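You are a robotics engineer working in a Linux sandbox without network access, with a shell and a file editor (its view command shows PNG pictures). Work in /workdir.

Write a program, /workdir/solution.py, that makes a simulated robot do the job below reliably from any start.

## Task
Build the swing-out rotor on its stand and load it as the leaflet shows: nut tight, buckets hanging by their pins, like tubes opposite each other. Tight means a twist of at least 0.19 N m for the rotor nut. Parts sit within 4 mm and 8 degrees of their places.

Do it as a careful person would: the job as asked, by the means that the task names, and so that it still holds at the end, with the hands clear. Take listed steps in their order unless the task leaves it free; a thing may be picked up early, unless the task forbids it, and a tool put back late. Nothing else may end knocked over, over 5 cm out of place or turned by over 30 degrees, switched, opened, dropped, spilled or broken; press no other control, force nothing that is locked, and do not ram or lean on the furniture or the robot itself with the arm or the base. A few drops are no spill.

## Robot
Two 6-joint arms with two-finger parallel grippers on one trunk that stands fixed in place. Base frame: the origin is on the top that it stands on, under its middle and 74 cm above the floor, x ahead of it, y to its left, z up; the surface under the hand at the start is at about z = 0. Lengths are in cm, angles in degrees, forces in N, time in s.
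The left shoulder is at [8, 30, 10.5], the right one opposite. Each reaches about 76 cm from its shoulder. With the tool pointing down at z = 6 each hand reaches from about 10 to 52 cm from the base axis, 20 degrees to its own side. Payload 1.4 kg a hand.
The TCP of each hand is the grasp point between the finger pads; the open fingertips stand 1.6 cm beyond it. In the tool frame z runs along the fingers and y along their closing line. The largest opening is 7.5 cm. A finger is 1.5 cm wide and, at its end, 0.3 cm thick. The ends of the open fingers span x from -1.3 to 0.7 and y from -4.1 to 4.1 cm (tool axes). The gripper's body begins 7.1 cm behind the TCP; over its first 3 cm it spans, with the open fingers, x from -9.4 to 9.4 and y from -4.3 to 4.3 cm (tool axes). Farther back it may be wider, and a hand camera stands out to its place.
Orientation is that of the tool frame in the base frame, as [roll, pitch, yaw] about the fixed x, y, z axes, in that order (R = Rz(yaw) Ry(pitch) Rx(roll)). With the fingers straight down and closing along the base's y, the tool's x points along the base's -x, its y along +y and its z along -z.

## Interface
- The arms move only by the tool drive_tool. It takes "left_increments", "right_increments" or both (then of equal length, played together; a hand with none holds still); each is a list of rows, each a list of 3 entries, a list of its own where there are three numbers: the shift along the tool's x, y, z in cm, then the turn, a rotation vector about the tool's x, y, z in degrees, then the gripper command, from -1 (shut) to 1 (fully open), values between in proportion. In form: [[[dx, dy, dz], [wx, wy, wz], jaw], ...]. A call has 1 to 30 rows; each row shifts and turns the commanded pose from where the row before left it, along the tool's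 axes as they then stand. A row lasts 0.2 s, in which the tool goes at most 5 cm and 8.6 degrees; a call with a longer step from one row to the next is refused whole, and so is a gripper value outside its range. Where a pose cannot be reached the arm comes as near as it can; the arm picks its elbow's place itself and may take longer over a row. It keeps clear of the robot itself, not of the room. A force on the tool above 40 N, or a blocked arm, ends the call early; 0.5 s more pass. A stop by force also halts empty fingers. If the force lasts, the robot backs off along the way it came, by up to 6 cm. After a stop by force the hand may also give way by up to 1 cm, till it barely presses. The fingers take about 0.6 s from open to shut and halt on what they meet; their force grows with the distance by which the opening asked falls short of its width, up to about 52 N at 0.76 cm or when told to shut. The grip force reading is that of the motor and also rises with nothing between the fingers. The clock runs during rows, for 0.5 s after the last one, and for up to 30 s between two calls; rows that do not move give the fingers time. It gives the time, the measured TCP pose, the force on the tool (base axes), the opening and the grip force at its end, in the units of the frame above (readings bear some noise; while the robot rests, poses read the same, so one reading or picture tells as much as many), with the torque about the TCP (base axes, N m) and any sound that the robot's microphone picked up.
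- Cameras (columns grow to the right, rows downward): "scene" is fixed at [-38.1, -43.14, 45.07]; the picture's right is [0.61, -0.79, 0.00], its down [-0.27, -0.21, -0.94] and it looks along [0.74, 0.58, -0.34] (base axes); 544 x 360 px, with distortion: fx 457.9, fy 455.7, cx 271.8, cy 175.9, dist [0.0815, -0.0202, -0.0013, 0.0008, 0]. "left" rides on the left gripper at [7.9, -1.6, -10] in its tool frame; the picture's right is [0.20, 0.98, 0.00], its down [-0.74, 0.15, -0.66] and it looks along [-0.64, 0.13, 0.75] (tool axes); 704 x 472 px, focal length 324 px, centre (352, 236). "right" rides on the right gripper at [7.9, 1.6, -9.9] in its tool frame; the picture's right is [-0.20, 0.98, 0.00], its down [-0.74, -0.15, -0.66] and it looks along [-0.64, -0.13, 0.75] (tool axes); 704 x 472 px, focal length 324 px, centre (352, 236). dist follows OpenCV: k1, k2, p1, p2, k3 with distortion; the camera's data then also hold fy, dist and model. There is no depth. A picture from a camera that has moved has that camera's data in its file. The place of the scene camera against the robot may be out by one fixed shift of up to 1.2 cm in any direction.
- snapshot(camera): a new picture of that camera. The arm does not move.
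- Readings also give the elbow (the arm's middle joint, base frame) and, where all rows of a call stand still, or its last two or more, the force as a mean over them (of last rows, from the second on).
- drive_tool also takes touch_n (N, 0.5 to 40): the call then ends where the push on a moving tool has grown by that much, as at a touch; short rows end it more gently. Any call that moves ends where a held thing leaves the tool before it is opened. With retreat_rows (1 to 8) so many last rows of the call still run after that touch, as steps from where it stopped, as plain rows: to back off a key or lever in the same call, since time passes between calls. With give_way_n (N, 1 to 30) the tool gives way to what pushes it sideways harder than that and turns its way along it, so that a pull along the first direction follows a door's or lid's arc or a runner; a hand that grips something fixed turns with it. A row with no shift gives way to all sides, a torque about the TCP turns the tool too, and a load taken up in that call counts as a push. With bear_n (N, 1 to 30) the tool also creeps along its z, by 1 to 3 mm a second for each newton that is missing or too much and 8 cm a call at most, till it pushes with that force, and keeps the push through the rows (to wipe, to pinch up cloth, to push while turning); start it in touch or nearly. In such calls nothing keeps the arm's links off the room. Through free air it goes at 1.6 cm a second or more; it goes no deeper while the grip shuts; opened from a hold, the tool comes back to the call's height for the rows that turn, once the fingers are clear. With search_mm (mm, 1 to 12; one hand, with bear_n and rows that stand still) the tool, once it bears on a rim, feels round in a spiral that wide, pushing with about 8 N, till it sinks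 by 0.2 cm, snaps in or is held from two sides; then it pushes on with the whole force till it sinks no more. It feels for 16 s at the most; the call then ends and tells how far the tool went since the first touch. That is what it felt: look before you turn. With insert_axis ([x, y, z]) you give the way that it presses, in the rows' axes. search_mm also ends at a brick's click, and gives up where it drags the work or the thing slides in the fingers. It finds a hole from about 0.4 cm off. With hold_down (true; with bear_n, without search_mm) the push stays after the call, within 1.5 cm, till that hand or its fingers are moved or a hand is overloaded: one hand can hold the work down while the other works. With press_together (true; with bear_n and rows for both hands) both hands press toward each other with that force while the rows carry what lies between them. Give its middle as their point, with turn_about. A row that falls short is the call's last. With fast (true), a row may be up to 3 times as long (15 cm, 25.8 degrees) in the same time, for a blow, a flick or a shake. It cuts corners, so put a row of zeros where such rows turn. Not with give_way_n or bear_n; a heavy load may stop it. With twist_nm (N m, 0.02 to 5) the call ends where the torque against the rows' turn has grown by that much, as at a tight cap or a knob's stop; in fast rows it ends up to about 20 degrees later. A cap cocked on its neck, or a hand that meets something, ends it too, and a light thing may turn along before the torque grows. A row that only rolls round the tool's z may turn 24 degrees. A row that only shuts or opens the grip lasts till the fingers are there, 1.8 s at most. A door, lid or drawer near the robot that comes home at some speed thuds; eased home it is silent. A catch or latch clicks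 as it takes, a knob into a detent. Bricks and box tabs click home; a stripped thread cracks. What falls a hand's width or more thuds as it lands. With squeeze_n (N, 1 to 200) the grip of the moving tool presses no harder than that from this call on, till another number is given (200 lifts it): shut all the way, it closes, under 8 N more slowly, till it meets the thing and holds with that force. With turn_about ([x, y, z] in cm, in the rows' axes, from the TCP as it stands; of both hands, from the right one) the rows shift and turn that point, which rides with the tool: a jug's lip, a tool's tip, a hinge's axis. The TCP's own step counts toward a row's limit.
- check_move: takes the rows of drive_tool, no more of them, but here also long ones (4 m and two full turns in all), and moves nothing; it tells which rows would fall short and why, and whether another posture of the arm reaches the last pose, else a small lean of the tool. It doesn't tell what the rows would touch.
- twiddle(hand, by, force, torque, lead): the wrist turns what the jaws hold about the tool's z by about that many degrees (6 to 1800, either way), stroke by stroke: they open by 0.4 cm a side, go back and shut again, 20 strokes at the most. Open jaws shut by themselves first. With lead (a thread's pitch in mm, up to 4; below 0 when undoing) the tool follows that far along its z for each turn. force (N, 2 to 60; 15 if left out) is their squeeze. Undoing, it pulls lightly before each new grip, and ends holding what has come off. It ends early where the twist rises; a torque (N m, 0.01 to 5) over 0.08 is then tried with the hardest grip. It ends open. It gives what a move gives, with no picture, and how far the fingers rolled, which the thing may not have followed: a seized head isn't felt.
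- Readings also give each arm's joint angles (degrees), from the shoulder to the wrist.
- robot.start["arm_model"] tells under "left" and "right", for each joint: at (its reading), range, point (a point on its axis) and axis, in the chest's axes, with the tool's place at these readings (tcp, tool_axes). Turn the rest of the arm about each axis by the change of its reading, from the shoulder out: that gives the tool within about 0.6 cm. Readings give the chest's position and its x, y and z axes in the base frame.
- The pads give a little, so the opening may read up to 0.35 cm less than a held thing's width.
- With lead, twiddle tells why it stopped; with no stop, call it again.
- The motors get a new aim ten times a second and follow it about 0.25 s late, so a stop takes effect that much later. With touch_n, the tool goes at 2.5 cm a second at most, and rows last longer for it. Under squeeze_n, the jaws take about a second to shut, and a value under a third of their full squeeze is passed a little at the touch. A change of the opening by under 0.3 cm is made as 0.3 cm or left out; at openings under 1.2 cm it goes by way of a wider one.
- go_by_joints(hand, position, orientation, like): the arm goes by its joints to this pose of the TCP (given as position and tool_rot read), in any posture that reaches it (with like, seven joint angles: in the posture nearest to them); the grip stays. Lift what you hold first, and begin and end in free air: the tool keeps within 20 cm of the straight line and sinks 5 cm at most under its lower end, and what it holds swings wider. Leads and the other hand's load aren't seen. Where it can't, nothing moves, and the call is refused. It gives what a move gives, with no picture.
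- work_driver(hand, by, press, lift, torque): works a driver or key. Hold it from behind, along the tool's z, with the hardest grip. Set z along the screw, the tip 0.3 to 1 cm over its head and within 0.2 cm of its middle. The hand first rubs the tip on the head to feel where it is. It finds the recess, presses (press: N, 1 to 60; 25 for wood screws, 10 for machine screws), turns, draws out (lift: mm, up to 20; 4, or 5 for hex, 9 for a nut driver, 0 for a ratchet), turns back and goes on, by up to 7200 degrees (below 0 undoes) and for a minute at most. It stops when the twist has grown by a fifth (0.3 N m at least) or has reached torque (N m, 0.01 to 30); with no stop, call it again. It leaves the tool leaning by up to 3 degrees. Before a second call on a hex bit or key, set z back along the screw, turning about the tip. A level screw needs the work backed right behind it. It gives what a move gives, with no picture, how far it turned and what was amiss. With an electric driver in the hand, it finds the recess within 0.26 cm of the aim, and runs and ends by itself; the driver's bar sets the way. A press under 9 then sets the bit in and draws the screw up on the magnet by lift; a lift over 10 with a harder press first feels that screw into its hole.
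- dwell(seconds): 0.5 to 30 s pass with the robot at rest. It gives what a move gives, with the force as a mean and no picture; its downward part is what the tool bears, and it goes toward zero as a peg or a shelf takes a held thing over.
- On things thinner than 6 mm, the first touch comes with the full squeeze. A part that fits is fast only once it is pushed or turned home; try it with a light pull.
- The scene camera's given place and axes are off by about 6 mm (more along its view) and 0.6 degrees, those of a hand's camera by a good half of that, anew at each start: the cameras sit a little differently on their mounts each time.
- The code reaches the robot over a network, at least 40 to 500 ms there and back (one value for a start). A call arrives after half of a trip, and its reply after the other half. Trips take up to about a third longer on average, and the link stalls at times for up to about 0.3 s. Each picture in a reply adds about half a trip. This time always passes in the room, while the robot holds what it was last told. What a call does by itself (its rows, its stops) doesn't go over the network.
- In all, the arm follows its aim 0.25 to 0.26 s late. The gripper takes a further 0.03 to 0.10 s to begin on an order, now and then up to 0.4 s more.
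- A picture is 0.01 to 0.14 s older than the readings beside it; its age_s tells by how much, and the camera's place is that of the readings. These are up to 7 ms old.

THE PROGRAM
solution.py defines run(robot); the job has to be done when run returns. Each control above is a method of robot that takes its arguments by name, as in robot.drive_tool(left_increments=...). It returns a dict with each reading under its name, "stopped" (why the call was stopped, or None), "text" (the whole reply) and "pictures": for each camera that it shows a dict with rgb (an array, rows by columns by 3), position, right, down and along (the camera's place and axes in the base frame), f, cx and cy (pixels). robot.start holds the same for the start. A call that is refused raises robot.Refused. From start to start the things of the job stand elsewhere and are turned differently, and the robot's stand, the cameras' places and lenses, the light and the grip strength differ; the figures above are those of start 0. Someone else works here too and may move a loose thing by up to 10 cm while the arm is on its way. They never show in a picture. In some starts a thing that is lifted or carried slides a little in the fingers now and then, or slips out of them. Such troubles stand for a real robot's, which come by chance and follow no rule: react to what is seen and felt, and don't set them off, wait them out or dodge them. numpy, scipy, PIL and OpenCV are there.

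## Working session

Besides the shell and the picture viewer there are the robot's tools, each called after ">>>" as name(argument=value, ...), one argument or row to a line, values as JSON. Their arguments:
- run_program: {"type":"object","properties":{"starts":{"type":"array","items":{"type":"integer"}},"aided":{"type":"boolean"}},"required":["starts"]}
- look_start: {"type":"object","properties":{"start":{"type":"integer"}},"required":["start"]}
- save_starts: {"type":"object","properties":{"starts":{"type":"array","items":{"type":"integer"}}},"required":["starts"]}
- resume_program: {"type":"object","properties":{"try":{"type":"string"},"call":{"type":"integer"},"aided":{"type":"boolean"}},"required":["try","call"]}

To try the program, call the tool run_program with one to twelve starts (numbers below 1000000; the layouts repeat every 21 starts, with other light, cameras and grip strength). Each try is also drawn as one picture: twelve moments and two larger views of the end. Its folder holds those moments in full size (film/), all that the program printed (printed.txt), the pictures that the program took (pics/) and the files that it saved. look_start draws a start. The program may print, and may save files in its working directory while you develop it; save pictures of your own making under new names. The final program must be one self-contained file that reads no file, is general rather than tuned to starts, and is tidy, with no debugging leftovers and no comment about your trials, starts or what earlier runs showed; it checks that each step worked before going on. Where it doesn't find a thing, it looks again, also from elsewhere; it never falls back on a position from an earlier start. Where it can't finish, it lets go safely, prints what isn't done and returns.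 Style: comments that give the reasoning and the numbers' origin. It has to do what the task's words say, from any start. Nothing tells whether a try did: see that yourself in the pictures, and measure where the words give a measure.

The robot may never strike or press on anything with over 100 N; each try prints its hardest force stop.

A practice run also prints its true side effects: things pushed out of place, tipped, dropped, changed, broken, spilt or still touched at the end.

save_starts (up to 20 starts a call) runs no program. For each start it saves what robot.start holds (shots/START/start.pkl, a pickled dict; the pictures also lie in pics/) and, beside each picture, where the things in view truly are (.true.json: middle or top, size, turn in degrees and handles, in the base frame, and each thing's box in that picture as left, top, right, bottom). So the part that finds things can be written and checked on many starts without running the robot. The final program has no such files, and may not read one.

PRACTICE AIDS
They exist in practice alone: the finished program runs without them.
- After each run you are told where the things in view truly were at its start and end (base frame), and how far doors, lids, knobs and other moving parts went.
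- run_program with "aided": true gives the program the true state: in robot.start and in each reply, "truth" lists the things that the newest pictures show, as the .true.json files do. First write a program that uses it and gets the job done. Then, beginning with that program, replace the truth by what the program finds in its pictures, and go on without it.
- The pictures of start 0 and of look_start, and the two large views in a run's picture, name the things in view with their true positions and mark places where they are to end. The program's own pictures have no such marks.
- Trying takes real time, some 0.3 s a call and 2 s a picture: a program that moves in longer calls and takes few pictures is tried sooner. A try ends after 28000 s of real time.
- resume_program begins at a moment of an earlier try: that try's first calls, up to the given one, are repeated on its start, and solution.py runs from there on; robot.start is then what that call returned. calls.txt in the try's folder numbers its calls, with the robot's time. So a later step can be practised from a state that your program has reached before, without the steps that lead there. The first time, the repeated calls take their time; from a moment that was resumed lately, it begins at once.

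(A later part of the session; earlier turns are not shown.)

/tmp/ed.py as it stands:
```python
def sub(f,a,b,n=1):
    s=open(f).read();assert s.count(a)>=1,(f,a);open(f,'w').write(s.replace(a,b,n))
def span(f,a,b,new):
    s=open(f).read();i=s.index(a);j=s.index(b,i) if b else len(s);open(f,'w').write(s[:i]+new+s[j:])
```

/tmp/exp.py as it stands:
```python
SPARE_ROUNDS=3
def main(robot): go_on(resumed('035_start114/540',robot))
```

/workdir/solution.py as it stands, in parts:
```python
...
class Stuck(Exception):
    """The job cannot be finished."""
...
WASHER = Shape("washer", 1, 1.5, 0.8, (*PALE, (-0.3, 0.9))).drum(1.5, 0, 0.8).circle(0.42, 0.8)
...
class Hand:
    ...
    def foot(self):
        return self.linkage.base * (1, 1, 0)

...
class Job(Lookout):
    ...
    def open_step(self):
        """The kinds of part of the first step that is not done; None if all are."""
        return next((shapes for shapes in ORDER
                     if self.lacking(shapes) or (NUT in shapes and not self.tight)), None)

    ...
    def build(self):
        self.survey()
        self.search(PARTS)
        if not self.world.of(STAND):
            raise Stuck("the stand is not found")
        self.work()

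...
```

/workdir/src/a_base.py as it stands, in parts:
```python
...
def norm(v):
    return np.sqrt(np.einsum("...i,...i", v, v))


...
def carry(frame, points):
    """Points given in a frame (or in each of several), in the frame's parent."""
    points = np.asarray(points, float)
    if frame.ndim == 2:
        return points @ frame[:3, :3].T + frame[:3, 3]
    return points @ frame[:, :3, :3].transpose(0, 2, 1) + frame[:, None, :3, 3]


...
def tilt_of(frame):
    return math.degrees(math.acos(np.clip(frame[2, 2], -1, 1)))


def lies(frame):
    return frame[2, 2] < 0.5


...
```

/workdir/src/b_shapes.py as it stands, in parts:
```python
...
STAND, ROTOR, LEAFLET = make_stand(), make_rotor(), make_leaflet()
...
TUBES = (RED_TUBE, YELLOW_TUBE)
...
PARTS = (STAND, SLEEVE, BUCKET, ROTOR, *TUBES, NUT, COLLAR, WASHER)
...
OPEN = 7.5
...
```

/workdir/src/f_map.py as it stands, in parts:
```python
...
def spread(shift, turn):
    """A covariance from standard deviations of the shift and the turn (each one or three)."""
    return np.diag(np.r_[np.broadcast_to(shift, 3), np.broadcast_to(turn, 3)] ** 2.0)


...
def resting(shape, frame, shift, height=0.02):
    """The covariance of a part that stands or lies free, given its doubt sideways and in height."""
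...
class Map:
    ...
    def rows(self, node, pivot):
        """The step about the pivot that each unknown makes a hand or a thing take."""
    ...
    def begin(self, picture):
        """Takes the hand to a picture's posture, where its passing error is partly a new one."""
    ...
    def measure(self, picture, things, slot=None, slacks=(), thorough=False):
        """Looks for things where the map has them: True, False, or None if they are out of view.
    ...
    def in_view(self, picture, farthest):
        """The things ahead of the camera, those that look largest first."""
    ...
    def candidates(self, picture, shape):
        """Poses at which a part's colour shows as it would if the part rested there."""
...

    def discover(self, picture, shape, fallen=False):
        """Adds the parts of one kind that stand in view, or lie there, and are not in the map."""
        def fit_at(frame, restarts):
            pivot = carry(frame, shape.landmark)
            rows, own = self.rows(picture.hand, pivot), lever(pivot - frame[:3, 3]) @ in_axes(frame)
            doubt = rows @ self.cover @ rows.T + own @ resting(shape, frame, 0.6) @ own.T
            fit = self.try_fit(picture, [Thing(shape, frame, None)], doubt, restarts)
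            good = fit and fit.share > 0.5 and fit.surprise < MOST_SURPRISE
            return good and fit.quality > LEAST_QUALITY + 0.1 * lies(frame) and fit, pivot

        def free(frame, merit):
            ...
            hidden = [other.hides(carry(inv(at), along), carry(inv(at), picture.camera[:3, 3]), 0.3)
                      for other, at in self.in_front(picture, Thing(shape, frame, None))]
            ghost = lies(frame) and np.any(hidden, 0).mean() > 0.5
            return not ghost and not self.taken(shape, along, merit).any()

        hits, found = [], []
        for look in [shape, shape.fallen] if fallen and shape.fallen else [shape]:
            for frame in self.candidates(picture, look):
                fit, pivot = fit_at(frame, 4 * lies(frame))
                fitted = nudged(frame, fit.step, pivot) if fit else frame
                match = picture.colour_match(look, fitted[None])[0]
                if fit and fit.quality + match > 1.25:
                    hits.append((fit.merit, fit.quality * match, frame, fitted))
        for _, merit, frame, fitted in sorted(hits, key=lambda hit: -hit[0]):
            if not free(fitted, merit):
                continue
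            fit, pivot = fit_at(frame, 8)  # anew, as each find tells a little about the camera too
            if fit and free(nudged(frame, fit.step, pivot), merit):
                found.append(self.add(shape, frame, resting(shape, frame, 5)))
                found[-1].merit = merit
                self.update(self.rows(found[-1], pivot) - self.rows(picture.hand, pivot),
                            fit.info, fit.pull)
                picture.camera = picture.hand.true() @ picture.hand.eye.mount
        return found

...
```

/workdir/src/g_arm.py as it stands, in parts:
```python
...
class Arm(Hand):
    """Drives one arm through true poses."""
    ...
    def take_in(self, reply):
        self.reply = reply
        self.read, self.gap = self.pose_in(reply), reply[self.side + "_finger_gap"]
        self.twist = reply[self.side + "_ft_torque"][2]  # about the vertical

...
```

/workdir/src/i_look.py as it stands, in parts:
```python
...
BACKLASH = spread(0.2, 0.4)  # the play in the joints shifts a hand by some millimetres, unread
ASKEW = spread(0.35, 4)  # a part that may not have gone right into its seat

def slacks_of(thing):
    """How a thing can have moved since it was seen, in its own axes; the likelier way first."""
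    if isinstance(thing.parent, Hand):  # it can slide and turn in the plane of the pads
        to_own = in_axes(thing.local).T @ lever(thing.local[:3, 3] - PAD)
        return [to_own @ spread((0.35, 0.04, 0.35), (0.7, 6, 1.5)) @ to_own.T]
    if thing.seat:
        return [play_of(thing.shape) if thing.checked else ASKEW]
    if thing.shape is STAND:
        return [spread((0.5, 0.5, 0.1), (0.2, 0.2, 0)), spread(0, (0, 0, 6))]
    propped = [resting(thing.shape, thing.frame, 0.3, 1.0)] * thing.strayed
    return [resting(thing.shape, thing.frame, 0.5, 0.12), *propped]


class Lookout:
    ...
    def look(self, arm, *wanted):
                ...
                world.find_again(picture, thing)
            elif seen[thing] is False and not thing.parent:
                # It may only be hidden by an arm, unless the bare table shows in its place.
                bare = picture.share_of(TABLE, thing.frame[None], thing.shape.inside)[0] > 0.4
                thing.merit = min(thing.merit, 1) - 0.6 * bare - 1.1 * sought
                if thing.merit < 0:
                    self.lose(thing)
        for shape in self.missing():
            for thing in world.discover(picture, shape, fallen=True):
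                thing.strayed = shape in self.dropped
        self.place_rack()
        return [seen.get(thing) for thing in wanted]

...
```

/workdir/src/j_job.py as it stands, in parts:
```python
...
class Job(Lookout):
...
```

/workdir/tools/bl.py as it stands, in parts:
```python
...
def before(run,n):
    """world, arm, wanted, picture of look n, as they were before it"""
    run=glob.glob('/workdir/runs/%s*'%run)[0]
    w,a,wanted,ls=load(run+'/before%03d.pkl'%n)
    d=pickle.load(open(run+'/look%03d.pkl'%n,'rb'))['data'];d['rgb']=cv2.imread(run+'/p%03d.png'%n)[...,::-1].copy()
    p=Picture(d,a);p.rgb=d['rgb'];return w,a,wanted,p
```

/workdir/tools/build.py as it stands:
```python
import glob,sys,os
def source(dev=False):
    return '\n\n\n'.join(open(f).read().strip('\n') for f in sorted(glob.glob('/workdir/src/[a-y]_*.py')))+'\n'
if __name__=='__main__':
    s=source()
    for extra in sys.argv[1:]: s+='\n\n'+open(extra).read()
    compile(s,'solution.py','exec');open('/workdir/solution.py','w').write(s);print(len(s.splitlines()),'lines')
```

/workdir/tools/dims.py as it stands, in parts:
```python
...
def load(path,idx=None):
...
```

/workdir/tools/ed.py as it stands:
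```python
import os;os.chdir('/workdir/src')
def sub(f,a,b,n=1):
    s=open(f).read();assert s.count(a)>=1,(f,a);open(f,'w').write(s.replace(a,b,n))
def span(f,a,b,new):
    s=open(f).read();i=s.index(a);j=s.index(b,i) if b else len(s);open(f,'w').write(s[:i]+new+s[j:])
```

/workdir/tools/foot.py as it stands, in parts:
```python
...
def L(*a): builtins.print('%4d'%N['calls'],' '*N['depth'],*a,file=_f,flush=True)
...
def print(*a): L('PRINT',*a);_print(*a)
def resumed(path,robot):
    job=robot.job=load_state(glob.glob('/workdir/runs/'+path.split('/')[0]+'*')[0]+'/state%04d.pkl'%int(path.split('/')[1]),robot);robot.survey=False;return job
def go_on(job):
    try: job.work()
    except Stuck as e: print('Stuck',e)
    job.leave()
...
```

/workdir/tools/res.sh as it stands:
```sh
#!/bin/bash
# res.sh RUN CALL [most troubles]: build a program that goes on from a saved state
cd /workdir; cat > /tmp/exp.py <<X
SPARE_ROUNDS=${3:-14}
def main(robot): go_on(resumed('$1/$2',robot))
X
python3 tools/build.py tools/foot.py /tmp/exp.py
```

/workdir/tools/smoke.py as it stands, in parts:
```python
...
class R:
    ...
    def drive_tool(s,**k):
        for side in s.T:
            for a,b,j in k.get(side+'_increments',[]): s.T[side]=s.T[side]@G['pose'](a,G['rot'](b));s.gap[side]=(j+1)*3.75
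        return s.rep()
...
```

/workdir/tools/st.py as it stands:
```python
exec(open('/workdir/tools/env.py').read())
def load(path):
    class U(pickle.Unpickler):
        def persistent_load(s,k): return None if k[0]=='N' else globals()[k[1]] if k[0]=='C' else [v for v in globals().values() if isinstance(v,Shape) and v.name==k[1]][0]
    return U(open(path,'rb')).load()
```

```bash
cd /workdir && grep -h "STOP" runs/03[0-7]*/dev.txt runs/02*/dev.txt | grep -v "out of reach" | cut -c1-200 | tail -12; grep -h "PRINT" runs/039_start21[123]/dev.txt | cut -c1-150 | head -70; ls runs/039_start213/state* runs/039_start211/state* runs/039_start212/state* | tr '\n' ' ' | sed 's/runs\///g; s/.pkl//g; s/039_start//g; s/state//g'
```

```text
 372   STOP stopped in row 11 (left hand): the held thing left the tool; the commanded pose is now the measured one [-0.05, -0.05, 0.01] [0.1, 0.0, -0.2] gap 0.0
 379   STOP stopped in row 11 (left hand): the held thing left the tool; the commanded pose is now the measured one [-0.03, -0.07, -0.01] [0.4, -0.8, 0.4] gap 0.0
 386   STOP stopped in row 3 (left hand): the torque grew by the amount asked; the commanded pose is now the measured one [0.01, 0.02, -0.17] [-1.7, 1.2, 0.7] gap 3.06
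 393   STOP stopped in row 11 (left hand): the held thing left the tool; the commanded pose is now the measured one [0.02, -0.04, 0.05] [0.3, -0.3, -0.8] gap 0.0
 400   STOP stopped in row 14 (left hand): the held thing left the tool; the commanded pose is now the measured one [0.02, -0.06, 0.13] [-0.4, -2.2, -2.2] gap 0.0
 406   STOP stopped in row 7 (left hand): the torque grew by the amount asked; the commanded pose is now the measured one [0.06, 0.17, 0.04] [0.3, 1.4, 2.7] gap 3.0
 448   STOP stopped in row 14 (left hand): the held thing left the tool; the commanded pose is now the measured one [-0.04, -0.06, -0.01] [1.1, 0.4, 0.3] gap 0.0
 462   STOP stopped in row 19 (left hand): the torque grew by the amount asked; the commanded pose is now the measured one [0.02, 0.15, -0.1] [2.2, 0.0, 0.3] gap 3.04
 475   STOP stopped in row 15 (left hand): the held thing left the tool; the commanded pose is now the measured one [-0.01, -0.02, 0.03] [0.3, -0.1, -0.2] gap 0.0
 488   STOP stopped in row 19 (left hand): the torque grew by the amount asked; the commanded pose is now the measured one [0.06, -0.3, 0.02] [0.4, 0.4, 0.5] gap 3.0
 501   STOP stopped in row 11 (left hand): the held thing left the tool; the commanded pose is now the measured one [0.01, -0.05, -0.02] [-0.6, 0.6, 0.7] gap 0.0
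 508   STOP stopped in row 4 (left hand): the torque grew by the amount asked; the commanded pose is now the measured one [0.25, 0.39, 0.04] [0.9, -0.5, -0.2] gap 3.08
  64    PRINT rig: lets go of collar at [38.6 12.  11.2]
  65  PRINT the collar has slipped out of the fingers
  99  PRINT the collar is not in its place
 453    PRINT rig: lets go of bucket at [31.2 39.  11.4]
 454  PRINT the bucket has slipped out of the fingers
 490  PRINT the bucket has slipped out of the fingers
 494  PRINT the bucket is not where it was
 501  PRINT the left arm was stopped: out of reach
 506  PRINT the left arm was stopped: out of reach
 511  PRINT the left arm was stopped: out of reach
 518  PRINT the arm does not get down to the bucket
 523  PRINT the left arm was stopped: out of reach
 530  PRINT the arm does not get down to the bucket
 535  PRINT the left arm was stopped: out of reach
 542  PRINT the arm does not get down to the bucket
 547  PRINT the left arm was stopped: out of reach
 554  PRINT the arm does not get down to the bucket
 559  PRINT the left arm was stopped: out of reach
 566  PRINT the arm does not get down to the bucket
 571  PRINT the left arm was stopped: out of reach
 812    PRINT rig: lets go of sleeve at [ 39.8 -21.5  15.1]
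 813  PRINT the sleeve has slipped out of the fingers
 837  PRINT the fingers missed the sleeve
 861  PRINT the sleeve has slipped out of the fingers
 944  PRINT the sleeve is not in its place
 958  PRINT the sleeve has moved away
 970  PRINT the sleeve has moved away
 982  PRINT the sleeve has moved away
 993  PRINT the sleeve has moved away
1004  PRINT the sleeve has moved away
1015  PRINT the sleeve has moved away
1101  PRINT the sleeve is not in its place
1111  PRINT the left arm was stopped: out of reach
1215  PRINT the sleeve is not in its place
1248  PRINT the sleeve has slipped out of the fingers
1304  PRINT the sleeve is not in its place
1315  PRINT the arm does not get down to the sleeve
1322  PRINT the arm does not get down to the sleeve
1326  PRINT the left arm was stopped: out of reach
1334  PRINT the arm does not get down to the sleeve
1334  PRINT Given up: too much has gone wrong. Not done: 1 x sleeve, 2 x red tube, 2 x yellow tube.
 518    PRINT rig: lets go of bucket at [25.5 46.1 15.8]
 519  PRINT the bucket has slipped out of the fingers
 548  PRINT the bucket is not where it was
 578  PRINT the bucket is not in its place
 768    PRINT rig: lets go of sleeve at [48.5 -4.7 15.9]
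 769  PRINT the sleeve has slipped out of the fingers
 797  PRINT no sleeve can be reached
 799  PRINT no sleeve can be reached
 801  PRINT no sleeve can be reached
 803  PRINT no sleeve can be reached
 805  PRINT no sleeve can be reached
 807  PRINT no sleeve can be reached
 809  PRINT no sleeve can be reached
 811  PRINT no sleeve can be reached
 813  PRINT no sleeve can be reached
 815  PRINT no sleeve can be reached
 817  PRINT no sleeve can be reached
 819  PRINT no sleeve can be reached
 821  PRINT no sleeve can be reached
 823  PRINT no sleeve can be reached
 825  PRINT no sleeve can be reached
 827  PRINT no sleeve can be reached
 829  PRINT no sleeve can be reached
 831  PRINT no sleeve can be reached
 833  PRINT no sleeve can be reached
 835  PRINT no sleeve can be reached
 835  PRINT Given up: too much has gone wrong. Not done: 1 x sleeve, 2 x red tube, 2 x yellow tube.
  92    PRINT rig: lets go of rotor at [28.6 26.6 16.6]
  93  PRINT the rotor has slipped out of the fingers
211/0045 211/0052 211/0067 211/0101 211/0132 211/0164 211/0189 211/0213 211/0442 211/0456 211/0480 211/0492 211/0496 211/0503 211/0508 211/0513 211/0520 211/0525 211/0532 211/0537 211/0544 211/0549 211/0556 211/0561 211/0568 211/0573 211/0594 211/0627 211/0653 211/0676 211/0706 211/0732 211/0772 211/0798 211/0815 211/0839 211/0863 211/0884 211/0912 211/0946 211/0960 211/0972 211/0984 211/0995 211/1006 211/1017 211/1041 211/1071 211/1103 211/1113 211/1139 211/1160 211/1186 211/1217 211/1239 211/1250 211/1275 211/1306 211/1317 211/1324 211/1328 212/0045 212/0050 212/0078 212/0120 212/0150 212/0184 212/0404 212/0445 212/0484 212/0507 212/0521 212/0550 212/0580 212/0615 212/0633 212/0663 212/0688 212/0717 212/0752 212/0771 212/0793 212/0799 212/0801 212/0803 212/0805 212/0807 212/0809 212/0811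 212/0813 212/0815 212/0817 212/0819 212/0821 212/0823 212/0825 212/0827 212/0829 212/0831 212/0833 212/0835 213/0045 213/0050 213/0082 213/0095 213/0119 213/0123 213/0127 213/0131 213/0135 213/0139 213/0147 213/0151 213/0159 213/0163 213/0171 213/0175 213/0185 213/0189 213/0193 
```

```bash
cd /workdir && cat > tools/rig.py <<'X'
# test rig: lets parts go early on their way, and ends the call as a real slip does
RIG=dict(left=None,count=collections.Counter(),rng=None)
_grasp=Job.grasp
def grasp(self,arm,thing):
    was_lying=lies(thing.frame);_grasp(self,arm,thing)
    x=self.robot.start['pictures']['scene']['position'][0] if 'scene' in self.robot.start.get('pictures',{}) else 0
    if RIG['rng'] is None: RIG['rng']=np.random.default_rng(int(abs(x)*100)+int(time.time()))
    key='tube' if thing.shape in TUBES else thing.shape.name;rng=RIG['rng']
    p={'collar':.15,'rotor':.1,'washer':.15,'nut':.2,'bucket':.3,'sleeve':.3,'tube':.1}[key]
    RIG['left']=None
    if RIG['count'][key]<(2 if key in('bucket','sleeve') else 1) and not was_lying and rng.random()<p:
        RIG['count'][key]+=1;RIG['left']=rng.uniform(1,3) if rng.random()<0.3 else rng.uniform(4,20)+4*(key=='tube')
Job.grasp=grasp
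_play2=Arm.play
def play(self,aims):
    if self.load and RIG['left'] is not None:
        prev=self.aim
        for k,a in enumerate(aims):
            RIG['left']-=norm(a[:3,3]-prev[:3,3]);prev=a
            if RIG['left']<0:
                RIG['left']=None
                if k>20:
                    r=_play2(self,aims[:k-10]);aims=aims[k-10:];k=10
                    if r: return r
                part=list(aims[:k+2]);part+=[part[-1]]*(k+7-len(part));r=self.rows(part)
                for row in r[self.side+'_increments'][max(k-1,0):k+3]: row[2]=min(2*(self.gap+0.9)/OPEN-1,1)
                L('PRINT rig: lets go of',self.load.shape.name,'at',aims[k][:3,3].round(1))
                self.take_in(self.robot.drive_tool(**r,squeeze_n=self.squeeze));self.aim=self.read if self.reply['stopped'] else part[-1]
                return 'the held thing left the tool'
    return _play2(self,aims)
Arm.play=play
X
bash tools/res.sh 039_start213 95 6 && python3 tools/smoke.py | tail -3
```

```text
2729 lines
the stand's shaft is not seen
the stand's shaft is not seen
Stuck too much has gone wrong
```

>>> resume_program(
  try="039_start213",
  call=95,
)

```text
start 213: the program ran to its end; ended at 453 s after 87 calls; force stops 0; side effects: none; picture: runs/042_start213/film.png
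truly, at the start (base frame, cm): rotor stand middle [31.3, 17.8, 6.3], turned 10.0 degrees; collar middle [24.9, -25.9, 0.6], turned -126.0 degrees; rotor middle [24.6, 34.9, 1.3], turned -91.0 degrees; swing bucket middle [16.1, 49.9, 4.0], turned -170.0 degrees; tube sleeve middle [28.0, 0.0, 4.3], turned 4.0 degrees; yellow tube middle [37.2, -6.7, 6.6], turned -92.0 degrees; swing bucket middle [26.9, 53.2, 4.0], turned 161.0 degrees; tube sleeve middle [15.0, 2.1, 4.3], turned 78.0 degrees; red tube middle [36.8, -19.9, 6.6], turned -92.0 degrees; swing bucket middle [41.0, 39.4, 4.0], turned -19.0 degrees; yellow tube middle [37.1, -11.1, 6.6], turned -92.0 degrees; swing bucket middle [39.5, 30.7, 4.0], turned -53.0 degrees; tube sleeve middle [36.3, 0.1, 4.3], turned -87.0 degrees; red tube middle [36.9, -15.5, 6.6], turned -92.0 degrees; rotor nut middle [5.7, -7.6, 0.9], turned 169.0 degrees; tube holder middle [37.0, -13.3, 3.5], turned -92.0 degrees
truly, at the end (base frame, cm): rotor stand middle [31.3, 17.8, 6.3], turned 10.0 degrees; collar middle [31.3, 17.8, 7.2], turned -76.0 degrees; rotor middle [29.0, 28.2, 2.3], turned -137.0 degrees; swing bucket middle [16.1, 49.9, 4.0], turned -170.0 degrees; tube sleeve middle [28.0, 0.0, 4.3], turned 4.0 degrees; yellow tube middle [37.2, -6.7, 6.6], turned -92.0 degrees; swing bucket middle [26.9, 53.2, 4.0], turned 161.0 degrees; red tube middle [36.8, -19.9, 6.6], turned -92.0 degrees; swing bucket middle [41.0, 39.4, 4.0], turned -19.0 degrees; tube sleeve middle [18.1, -5.0, 4.3], turned -81.0 degrees; yellow tube middle [37.1, -11.1, 6.6], turned -92.0 degrees; swing bucket middle [39.5, 30.7, 4.0], turned -53.0 degrees; tube sleeve middle [36.3, 0.1, 4.3], turned -87.0 degrees; red tube middle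 [36.9, -15.5, 6.6], turned -92.0 degrees; rotor nut middle [5.7, -7.6, 0.9], turned 169.0 degrees; tube holder middle [37.0, -13.3, 3.5], turned -92.0 degrees
the rotor is not in its place
the rotor is not where it was
the rotor is not where it was
the rotor is not where it was
the rotor is not where it was
Stuck too much has gone wrong
```

```bash
cd /workdir && cut -c1-200 runs/042_start213/dev.txt | head -90
```

```text
  95  === state saved
  97    look#0 l F G9 q0.45 s0.63 x3 | rot q0.08 s0.88 x37 | *sle q0.76 s0.36 x1 | yel q0.48 s0.69 x9 | *yel q0.70 s0.59 x14
  99    look#1 l F rot q0.12 s0.88 x22
 101    look#2 l F rot q0.08 s0.89 x79
 103    look#3 l F rot q0.17 s0.89 x10
 106    look#4 l F rot q0.12 s0.88 x63
 106   inspect rotor[31.3 17.6  7.8] 2 -> ()  6.7s
 108    look#5 l F rot q0.10 s0.86 x11
 110    look#6 l F G6 q0.40 s0.53 x0 | rot q0.14 s0.87 x43
 112    look#7 l F G11 q0.49 s0.55 x0 | rot q0.07 s0.94 x38
 114    look#8 l F rot q0.15 s0.86 x24
 117    look#9 l F G11 q0.47 s0.52 x0 | rot q0.10 s0.91 x17
 117   inspect rotor[31.3 17.6 10.3] 2 -> ()  7.0s
 117  check rotor[31.3 17.6 10.3] !! the rotor is not in its place
 117  PRINT the rotor is not in its place
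 119  recover ->  
 119  === state saved
 121   look#10 l T sta q0.78 s0.85 x5 +rotor[29.5 28.4  0. ]
 123   look#11 l T sta q0.85 s0.84 x4 | rot q0.46 s0.85 x102
 123  inspect stand[31.3 17.6  0.1] 2 -> ((),()) 
 123  === state saved
 123  search (rotor) -> True 
 123  plan rotor[29.5 28.4  0. ] seat(stand [31.3 17.6  7.9]) -> (6.24,L,(33,3),seat(stand [31.3 17.6  7.9])) 
 125   look#12 l F rot q0.51 s0.84 x105 -rotor[29.5 28.4  0. ]
 125  pick L rotor[29.5 28.4  0. ] (33,3) !! the rotor is not where it was
 125  PRINT the rotor is not where it was
 127  recover ->  
 127  === state saved
 129   look#13 l T sta q0.77 s0.85 x5
 131   look#14 l T sta q0.83 s0.85 x6
 131  inspect stand[31.3 17.6  0. ] 2 -> ((),()) 
 131  === state saved
 133   look#15 l  
 135   look#16 l   +rotor[29.5 28.4 -0. ]
 135  search (rotor) -> True 
 135  plan rotor[29.5 28.4 -0. ] seat(stand [31.3 17.6  7.8]) -> (6.28,L,(32,3),seat(stand [31.3 17.6  7.8])) 
 137   look#17 l T rot q0.42 s0.82 x227 | *rot q0.56 s0.83 x11
 139   look#18 l F rot q0.44 s0.77 x37 -rotor[29.7 28.   0.1]
 139  pick L rotor[29.7 28.   0.1] (32,3) !! the rotor is not where it was
 139  PRINT the rotor is not where it was
 141  recover ->  
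 141  === state saved
 143   look#19 l T sta q0.79 s0.85 x3
 145   look#20 l T sta q0.83 s0.85 x4
 145  inspect stand[31.3 17.6  0. ] 2 -> ((),()) 
 145  === state saved
 147   look#21 l  
 149   look#22 l  
 151   look#23 l  
 153   look#24 l  
 155   look#25 l  
 157   look#26 l  
 159   look#27 l   +rotor[29.5 28.1  0. ]
 159  search (rotor) -> True  2.3s
 159  plan rotor[29.5 28.1  0. ] seat(stand [31.3 17.6  7.8]) -> (6.11,L,(33,3),seat(stand [31.3 17.6  7.8])) 
 161   look#28 l F rot q0.42 s0.83 x138 -rotor[29.5 28.1  0. ]
 161  pick L rotor[29.5 28.1  0. ] (33,3) !! the rotor is not where it was
 161  PRINT the rotor is not where it was
 163  recover ->  
 163  === state saved
 165   look#29 l T sta q0.77 s0.83 x4
 167   look#30 l T sta q0.86 s0.85 x6
 167  inspect stand[31.3 17.6  0. ] 2 -> ((),()) 
 167  === state saved
 169   look#31 l  
 171   look#32 l   +rotor[29.8 28.6  0. ]
 171  search (rotor) -> True 
 171  plan rotor[29.8 28.6  0. ] seat(stand [31.4 17.6  7.8]) -> (6.28,L,(32,3),seat(stand [31.4 17.6  7.8])) 
 173   look#33 l F rot q0.44 s0.84 x97 -rotor[29.8 28.6  0. ]
 173  pick L rotor[29.8 28.6  0. ] (32,3) !! the rotor is not where it was
 173  PRINT the rotor is not where it was
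 175  recover ->  
 175  === state saved
 177   look#34 l T sta q0.78 s0.85 x1
 179   look#35 l T sta q0.85 s0.85 x5
 179  inspect stand[31.3 17.6  0. ] 2 -> ((),()) 
 179  PRINT Stuck too much has gone wrong
 181  recover ->  
 182  recover ->  
 182  recover ->  
 182  recover ->  
 182  cpu 28 pics 36
```

```bash
cd /workdir && tail -2 runs/042_start213/calls.txt | cut -c1-100; cat > tools/res.sh <<'Y'
#!/bin/bash
# res.sh RUN CALL [spare rounds] [dropped kinds]: build a program that goes on from a saved state
cd /workdir; cat > /tmp/exp.py <<X
SPARE_ROUNDS=${3:-14}
def main(robot):
    job=resumed('$1/$2',robot);job.dropped=set(job.dropped)|set([$4]);go_on(job)
X
python3 tools/build.py tools/foot.py /tmp/exp.py
Y
bash tools/res.sh 042_start213 119 3 ROTOR; cat >> solution.py <<'X'
_adv3=Job.advance
def advance(self):
    if self.open_step()[0] is WASHER and all(t.checked for t in self.world.things if t.seat): raise Stuck('enough')
    return _adv3(self)
Job.advance=advance
X
```

```text
181 448.9 s drive_tool
182 453.3 s drive_tool
2730 lines
```

>>> resume_program(
  try="042_start213",
  call=119,
)

```text
start 213: the program ran to its end; ended at 960 s after 211 calls; force stops 0; side effects: none; picture: runs/043_start213/film.png
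truly, at the start (base frame, cm): rotor stand middle [31.3, 17.8, 6.3], turned 10.0 degrees; collar middle [24.9, -25.9, 0.6], turned -126.0 degrees; rotor middle [24.6, 34.9, 1.3], turned -91.0 degrees; swing bucket middle [16.1, 49.9, 4.0], turned -170.0 degrees; tube sleeve middle [28.0, 0.0, 4.3], turned 4.0 degrees; yellow tube middle [37.2, -6.7, 6.6], turned -92.0 degrees; swing bucket middle [26.9, 53.2, 4.0], turned 161.0 degrees; tube sleeve middle [15.0, 2.1, 4.3], turned 78.0 degrees; red tube middle [36.8, -19.9, 6.6], turned -92.0 degrees; swing bucket middle [41.0, 39.4, 4.0], turned -19.0 degrees; yellow tube middle [37.1, -11.1, 6.6], turned -92.0 degrees; swing bucket middle [39.5, 30.7, 4.0], turned -53.0 degrees; tube sleeve middle [36.3, 0.1, 4.3], turned -87.0 degrees; red tube middle [36.9, -15.5, 6.6], turned -92.0 degrees; rotor nut middle [5.7, -7.6, 0.9], turned 169.0 degrees; tube holder middle [37.0, -13.3, 3.5], turned -92.0 degrees
truly, at the end (base frame, cm): rotor stand middle [31.3, 17.8, 6.3], turned 10.0 degrees; collar middle [31.3, 17.8, 7.2], turned -76.0 degrees; rotor middle [29.0, 28.2, 2.3], turned -137.0 degrees; swing bucket middle [16.1, 49.9, 4.0], turned -170.0 degrees; tube sleeve middle [28.0, 0.0, 4.3], turned 4.0 degrees; yellow tube middle [37.2, -6.7, 6.6], turned -92.0 degrees; swing bucket middle [26.9, 53.2, 4.0], turned 161.0 degrees; tube sleeve middle [15.0, 2.1, 4.3], turned 78.0 degrees; red tube middle [36.8, -19.9, 6.6], turned -92.0 degrees; swing bucket middle [41.0, 39.4, 4.0], turned -19.0 degrees; tube sleeve middle [18.1, -5.0, 4.3], turned -81.0 degrees; yellow tube middle [37.1, -11.1, 6.6], turned -92.0 degrees; swing bucket middle [39.5, 30.7, 4.0], turned -53.0 degrees; tube sleeve middle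 [36.3, 0.1, 4.3], turned -87.0 degrees; red tube middle [36.9, -15.5, 6.6], turned -92.0 degrees; rotor nut middle [5.7, -7.6, 0.9], turned 169.0 degrees
no rotor can be found
no rotor can be found
no rotor can be found
no rotor can be found
no rotor can be found
Stuck too much has gone wrong
```

```bash
cd /workdir && cut -c1-160 runs/043_start213/dev.txt | grep -n "rot" | head -20; python3 tools/show.py 042_start213 12 17 -s 1 -w 2; grep -n "ROTOR" src/b_shapes.py src/h_plan.py
```

```text
24: 171  search (rotor) -> False  4.4s
25: 171  PRINT no rotor can be found
46: 222  search (rotor) -> False  3.9s
47: 222  PRINT no rotor can be found
68: 273  search (rotor) -> False  3.6s
69: 273  PRINT no rotor can be found
90: 324  search (rotor) -> False  4.0s
91: 324  PRINT no rotor can be found
94: 326  PRINT no rotor can be found
src/b_shapes.py:214:STAND, ROTOR, LEAFLET = make_stand(), make_rotor(), make_leaflet()
src/b_shapes.py:229:PARTS = (STAND, SLEEVE, BUCKET, ROTOR, *TUBES, NUT, COLLAR, WASHER)
src/b_shapes.py:234:GRIPS = {COLLAR: Grip(3.4, 0.18, 20), ROTOR: Grip(3.6, 1.38, 35), WASHER: Grip(3.0, 0.14, 20),
src/h_plan.py:58:    if shape is ROTOR:
```

View /workdir/pics/show.png

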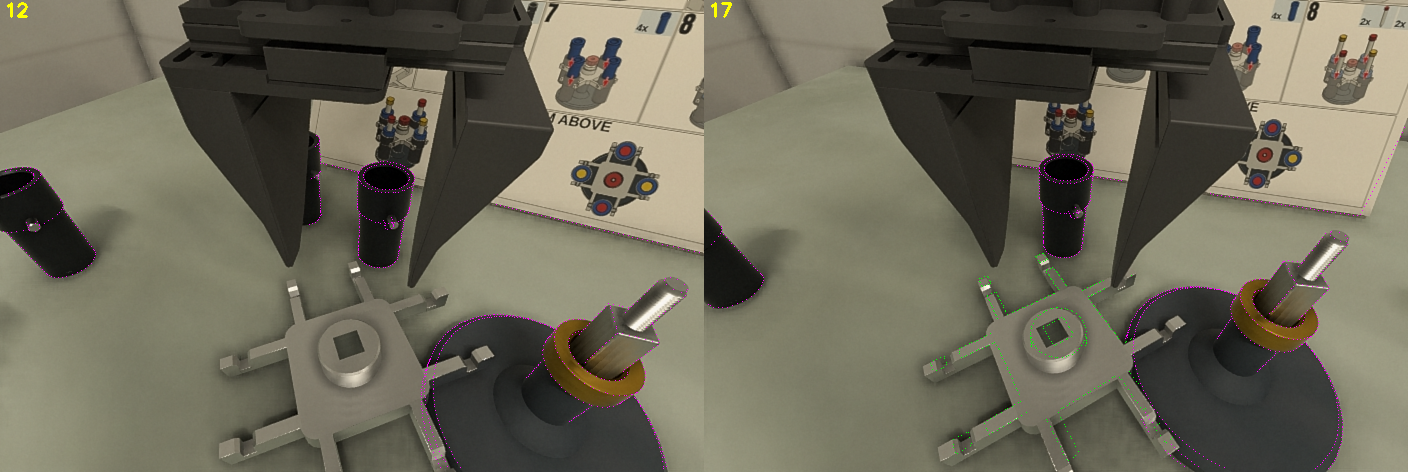

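```bash
cd /workdir && cat tools/bl.py; cat > /tmp/e4.py <<'X'
exec(open('/workdir/tools/ed.py').read())
sub('f_map.py','''    def discover(self, picture, shape, fallen=False):
        """Adds the parts of one kind that stand in view, or lie there, and are not in the map."""
''','''    def discover(self, picture, shape, fallen=False, height=0.02):
        """Adds the parts of one kind that stand in view, or lie there, and are not in the map.

        The height is the doubt about how high over the table they rest.
        """
''')
sub('f_map.py','''            doubt = rows @ self.cover @ rows.T + own @ resting(shape, frame, 0.6) @ own.T
''','''            doubt = rows @ self.cover @ rows.T + own @ resting(shape, frame, 0.6, height) @ own.T
''')
sub('f_map.py','''fit_at(frame, 4 * lies(frame))''','''fit_at(frame, 4 * lies(frame) + 8 * (height > 0.1))''')
sub('f_map.py','''resting(shape, frame, 5)))''','''resting(shape, frame, 5, height)))''')
sub('i_look.py','''            for thing in world.discover(picture, shape, fallen=True):
                thing.strayed = shape in self.dropped
''','''            found = world.discover(picture, shape, True)
            if shape in self.dropped:
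                for thing in found or world.discover(picture, shape, True, PROPPED):
                    thing.strayed = True
''')
sub('i_look.py','''0.3, 1.0)] * thing.strayed''','''0.3, PROPPED)] * thing.strayed''')
sub('i_look.py','''ASKEW = spread(0.35, 4)''','''PROPPED = 1.0  # a fallen part may have one side on the stand's base, which is 1.5 thick
ASKEW = spread(0.35, 4)''')
X
python3 /tmp/e4.py; grep -n "def make_stand" -A12 src/b_shapes.py
```

```text
exec(open('/workdir/tools/st.py').read())
def before(run,n):
    """world, arm, wanted, picture of look n, as they were before it"""
    run=glob.glob('/workdir/runs/%s*'%run)[0]
    w,a,wanted,ls=load(run+'/before%03d.pkl'%n)
    d=pickle.load(open(run+'/look%03d.pkl'%n,'rb'))['data'];d['rgb']=cv2.imread(run+'/p%03d.png'%n)[...,::-1].copy()
    p=Picture(d,a);p.rgb=d['rgb'];return w,a,wanted,p
134:def make_stand():
135-    stand = Shape("stand", 1, 6.2, STUD_TOP, ((-0.14, 0.05), (0.05, 0.24), (-1.6, -0.5)), 90)
136-    stand.drum(6.2, 0, 1.2).circle(5.8, 1.62).drum(1.28, 2.9, SHOULDER + 0.05, (False, True))
137-    stand.solid(5.8, 0, 1.6).solid(1.7, 0, 2.3)
138-    stand.drum(0.375, SHAFT_TOP, STUD_TOP - 0.1, (False, False)).circle(0.3, STUD_TOP)
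139-    stand.box((-0.67, -0.67, SHOULDER), (0.67, 0.67, SHAFT_TOP))
140-    for yaw in range(0, 360, 90):
141-        stand.path([(0.67, 0.67, SHOULDER + 0.05), (0.67, 0.67, SHAFT_TOP)], yaw)
142-        for z in (SHOULDER + 0.05, SHAFT_TOP):
143-            stand.path([(0.67, -0.67, z), (0.67, 0.67, z)], yaw)
144-    stand.inside = np.r_[ring(5.7, 1.2, 16), ring(3, 1.6, 8), ring(0.7, 5.5, 4)]
145-    stand.outside = np.r_[ring(6.8, 1.4, 6, 20, 70), ring(6.8, 1.4, 6, -90, 70),
146-                          ring(6.8, 0, 12, 90, 180)]
```

```bash
cd /workdir && sed -i 's/which is 1.5 thick/which is 1.6 thick/' src/i_look.py && cat > /tmp/t1.py <<'X'
exec(open('/workdir/tools/bl.py').read())
for n in range(0,22):
    out=[]
    for h in (0.02,1.0):
        w,a,wanted,p=before('043_start213',n);w.begin(p)
        for t in w.in_view(p,45):
            if t.shape is not LEAFLET: w.measure(p,[t],a.rest,[BACKLASH])
        f=w.discover(p,ROTOR,True,h);out.append([(carry(t.frame,t.shape.middle).round(1),round(float(tilt_of(t.frame)),1),round(t.merit,2)) for t in f])
    print(n,len(list(w.candidates(p,ROTOR))),out)
X
python3 /tmp/t1.py
```

```text
0 0 [[], [(array([29. , 28.1,  2.4]), 7.6, np.float64(0.9))]]
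1 0 [[], [(array([29. , 28.1,  2.4]), 7.7, np.float64(0.86))]]
2 0 [[], []]
3 0 [[], [(array([28.9, 28. ,  2.4]), 7.7, np.float64(0.63))]]
4 2 [[], [(array([28.9, 28.1,  2.4]), 7.6, np.float64(0.83))]]
5 0 [[], [(array([29. , 28. ,  2.4]), 7.7, np.float64(0.59))]]
6 0 [[], [(array([29. , 28.1,  2.5]), 7.8, np.float64(0.92))]]
7 0 [[], []]
8 1 [[], [(array([29. , 28.1,  2.4]), 7.6, np.float64(0.84))]]
9 1 [[], []]
10 0 [[], []]
11 0 [[], []]
12 0 [[], [(array([28.9, 28.3,  2.5]), 8.1, np.float64(0.9))]]
13 0 [[], []]
14 0 [[], []]
15 0 [[], []]
16 1 [[], []]
17 0 [[], []]
18 1 [[], []]
19 0 [[], []]
20 0 [[], []]
21 1 [[], [(array([29. , 28.1,  2.4]), 7.6, np.float64(0.63))]]
```

```bash
cd /workdir && cat > /tmp/t2.py <<'X'
import os
os.environ['OMP_NUM_THREADS']=os.environ['OPENBLAS_NUM_THREADS']='1'
exec(open('/workdir/tools/bl.py').read())
import copy
run=sys.argv[1];fs=sorted(glob.glob('/workdir/runs/%s/before*.pkl'%run));tot=0;t0=time.time()
for f in fs[::int(sys.argv[2])]:
    n=int(f[-7:-4]);tot+=1
    w,a,wanted,p=before(run,n);w.begin(p)
    ts=[t for t in w.in_view(p,45) if t.shape is not LEAFLET]
    for t in ts: w.measure(p,[t],t.slot,slacks_of(t))
    for shape in PARTS[1:]:
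        for h in (0.02,1.0):
            keep=(list(w.things),w.cover.copy(),[x.errors.copy() for x in w.hands],[t.local for t in w.things],p.camera)
            fo=w.discover(p,shape,True,h)
            if fo: print(run,n,shape.name,h,len(keep[0]),[(carry(t.frame,t.shape.middle).round(1),round(float(tilt_of(t.frame)),1),round(float(t.merit),2)) for t in fo],flush=True)
            w.things,w.cover=keep[:2];p.camera=keep[4]
            for x,e in zip(w.hands,keep[2]): x.errors=e
            for t,l in zip(w.things,keep[3]): t.local=l
    if time.time()-t0>500: break
print(tot)
X
python3 /tmp/t2.py 039_start214 2 > /tmp/a.txt 2>&1 & python3 /tmp/t2.py 039_start202 2 > /tmp/b.txt 2>&1; wait; cat /tmp/a.txt /tmp/b.txt | cut -c1-150 | tail -60
```

```text
039_start214 109 bucket 0.02 19 [(array([40.1, 33.8,  1.9]), 87.4, 0.62)]
039_start214 109 bucket 1.0 19 [(array([40.3, 34.1,  1.7]), 87.8, 0.63)]
039_start214 111 bucket 0.02 19 [(array([40.3, 34.2,  1.9]), 87.5, 0.79)]
039_start214 111 bucket 1.0 19 [(array([40.4, 34.4,  1.8]), 88.7, 0.86)]
039_start214 113 bucket 0.02 19 [(array([40.2, 34. ,  1.9]), 87.2, 0.8)]
039_start214 113 bucket 1.0 19 [(array([40. , 33.9,  2.2]), 87.1, 0.73)]
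039_start214 115 bucket 1.0 19 [(array([ -9. , -14.8,   1.9]), 74.2, 0.44)]
039_start214 117 sleeve 1.0 19 [(array([ 33.5, -28.5,   5.6]), 0.8, 0.71)]
039_start214 117 bucket 0.02 19 [(array([40.1, 34.1,  1.9]), 87.3, 0.76)]
039_start214 117 bucket 1.0 19 [(array([40. , 34. ,  2.1]), 87.9, 0.75), (array([34.3,  8.7,  2.2]), 1.2, 0.43)]
039_start214 125 bucket 1.0 19 [(array([43.1, 19. ,  3.9]), 0.5, 0.56)]
039_start214 131 nut 1.0 19 [(array([ 32.9, -11.4,   1.2]), 4.8, 0.46)]
039_start214 137 bucket 0.02 19 [(array([  7.6, -31.2,   1.9]), 87.3, 0.61)]
039_start214 137 bucket 1.0 19 [(array([  7.5, -28.8,   2.5]), 98.1, 0.62), (array([43. ,  7.9,  2.4]), 16.8, 0.42), (array([  7.3, -21.1,   4.2]), 18
039_start214 139 sleeve 1.0 19 [(array([ 36. , -35. ,   3.5]), 3.1, 0.67), (array([ 36.1, -35.2,   3.7]), 2.7, 0.57)]
039_start214 141 sleeve 1.0 19 [(array([ 23.4, -29.8,   2.9]), 7.3, 0.71)]
039_start214 141 yellow tube 0.02 19 [(array([46.1, -5.1,  6.4]), 0.3, 0.84), (array([46.2, -5.1,  6.4]), 1.0, 0.8)]
039_start214 141 yellow tube 1.0 19 [(array([48.1, -6.3,  6.1]), 0.3, 0.79), (array([ 48.8, -11.2,   6.1]), 0.8, 0.85)]
039_start214 143 washer 1.0 19 [(array([42.8, -3.9,  0.5]), 4.5, 0.59)]
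039_start214 145 bucket 0.02 19 [(array([ 69. , -48.6,   1.9]), 87.3, 0.57)]
039_start214 145 bucket 1.0 19 [(array([ 67.9, -48.5,   2.1]), 85.2, 0.52)]
039_start214 147 sleeve 1.0 19 [(array([ 34.6, -31.3,   4.9]), 0.1, 0.81)]
039_start214 155 bucket 0.02 19 [(array([  7.9, -49.6,   1.9]), 87.3, 0.5), (array([  7.4, -31.2,   1.9]), 87.3, 0.49)]
039_start214 155 bucket 1.0 19 [(array([  7.6, -45.7,   1.8]), 92.1, 0.46)]
039_start214 157 bucket 1.0 19 [(array([  8.4, -42.2,   4.2]), 78.3, 0.48)]
039_start214 167 yellow tube 0.02 19 [(array([45.9, -4.8,  6.4]), 0.6, 0.83)]
039_start214 181 bucket 0.02 20 [(array([ 87. , -36.3,   1.9]), 87.3, 0.39)]
039_start214 181 bucket 1.0 20 [(array([ 85.9, -35.9,   2.3]), 86.0, 0.4)]
039_start214 189 bucket 0.02 18 [(array([ 7.1, 30.9,  1.9]), 87.3, 0.56)]
039_start214 189 bucket 1.0 18 [(array([ 7.2, 31.5,  1.2]), 81.0, 0.56)]
039_start214 189 yellow tube 0.02 18 [(array([25.9, -6.2,  0.9]), 88.2, 0.69)]
039_start214 189 yellow tube 1.0 18 [(array([26.3, -6.2,  0.5]), 86.2, 0.7)]
039_start214 207 bucket 1.0 19 [(array([-3.1, 48.4,  1.3]), 77.7, 0.4)]
106
039_start202 23 sleeve 1.0 19 [(array([ 36.4, -26.8,   3.7]), 3.0, 0.43)]
039_start202 23 bucket 1.0 19 [(array([47. , 48.6,  2.1]), 1.5, 0.7)]
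039_start202 33 bucket 1.0 19 [(array([45.3, 28.1,  5.6]), 2.9, 0.53)]
039_start202 41 sleeve 1.0 19 [(array([ 57.1, -19.8,   4. ]), 0.7, 0.64)]
039_start202 47 sleeve 1.0 19 [(array([ 57.5, -19.6,   3.9]), 0.5, 0.9), (array([ 59.6, -22. ,   3. ]), 3.0, 0.58), (array([ 61.9, -24.6,   2.3]), 5.3
039_start202 49 sleeve 1.0 19 [(array([ 59.1, -21.5,   3.6]), 4.2, 0.68), (array([ 62.3, -25. ,   2.7]), 6.3, 0.53), (array([ 55.6, -17.6,   4.5]), 2.
039_start202 55 bucket 1.0 19 [(array([53.1, 30. ,  1.7]), 4.0, 0.47)]
039_start202 63 bucket 1.0 19 [(array([44.2, 69.7,  2. ]), 2.4, 0.54)]
039_start202 67 bucket 1.0 19 [(array([44.2, 70.1,  1.9]), 2.0, 0.66)]
039_start202 69 bucket 1.0 19 [(array([44.1, 69.4,  2.1]), 2.5, 0.52)]
039_start202 73 bucket 1.0 19 [(array([44. , 68.6,  2.3]), 2.8, 0.61)]
039_start202 81 bucket 1.0 19 [(array([44.1, 69.1,  2.2]), 2.6, 0.62)]
039_start202 91 sleeve 1.0 19 [(array([ 61.1, -24.6,   2.4]), 3.8, 0.51), (array([ 52.4, -13.4,   3.8]), 12.9, 0.52)]
039_start202 95 sleeve 1.0 19 [(array([ 62.2, -25.8,   1.6]), 11.7, 0.44)]
039_start202 99 sleeve 1.0 19 [(array([ 57.4, -20.5,   3.4]), 0.7, 0.75)]
039_start202 101 sleeve 1.0 19 [(array([ 34.3, -23.7,   4.4]), 0.2, 0.82)]
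039_start202 103 sleeve 1.0 19 [(array([ 34.3, -28.9,   2.3]), 6.7, 0.56)]
039_start202 113 sleeve 1.0 19 [(array([ 57.3, -20.4,   3.3]), 1.5, 0.97), (array([ 34.2, -23.8,   4.2]), 0.7, 0.82), (array([ 55.4, -17.3,   4.5]), 6
039_start202 115 nut 1.0 19 [(array([ 50.6, -11.7,  -1.9]), 2.9, 0.39), (array([48.4, -7.9,  2.3]), 16.7, 0.42)]
039_start202 117 sleeve 1.0 19 [(array([ 57.7, -21.6,   2.2]), 5.1, 0.53), (array([ 59.6, -25. ,   1.2]), 4.5, 0.52)]
039_start202 137 sleeve 1.0 19 [(array([ 40.4, -29. ,   2.6]), 9.4, 0.4)]
039_start202 139 sleeve 1.0 19 [(array([ 42. , -30.5,   2.3]), 2.2, 0.44)]
039_start202 149 sleeve 0.02 19 [(array([26.3,  1.9,  4.3]), 0.1, 0.53)]
039_start202 169 nut 1.0 19 [(array([ 51.7, -21.1,   3.1]), 6.1, 0.61)]
039_start202 169 collar 1.0 19 [(array([ 49.3, -14.4,   3. ]), 12.7, 0.59)]
97
```

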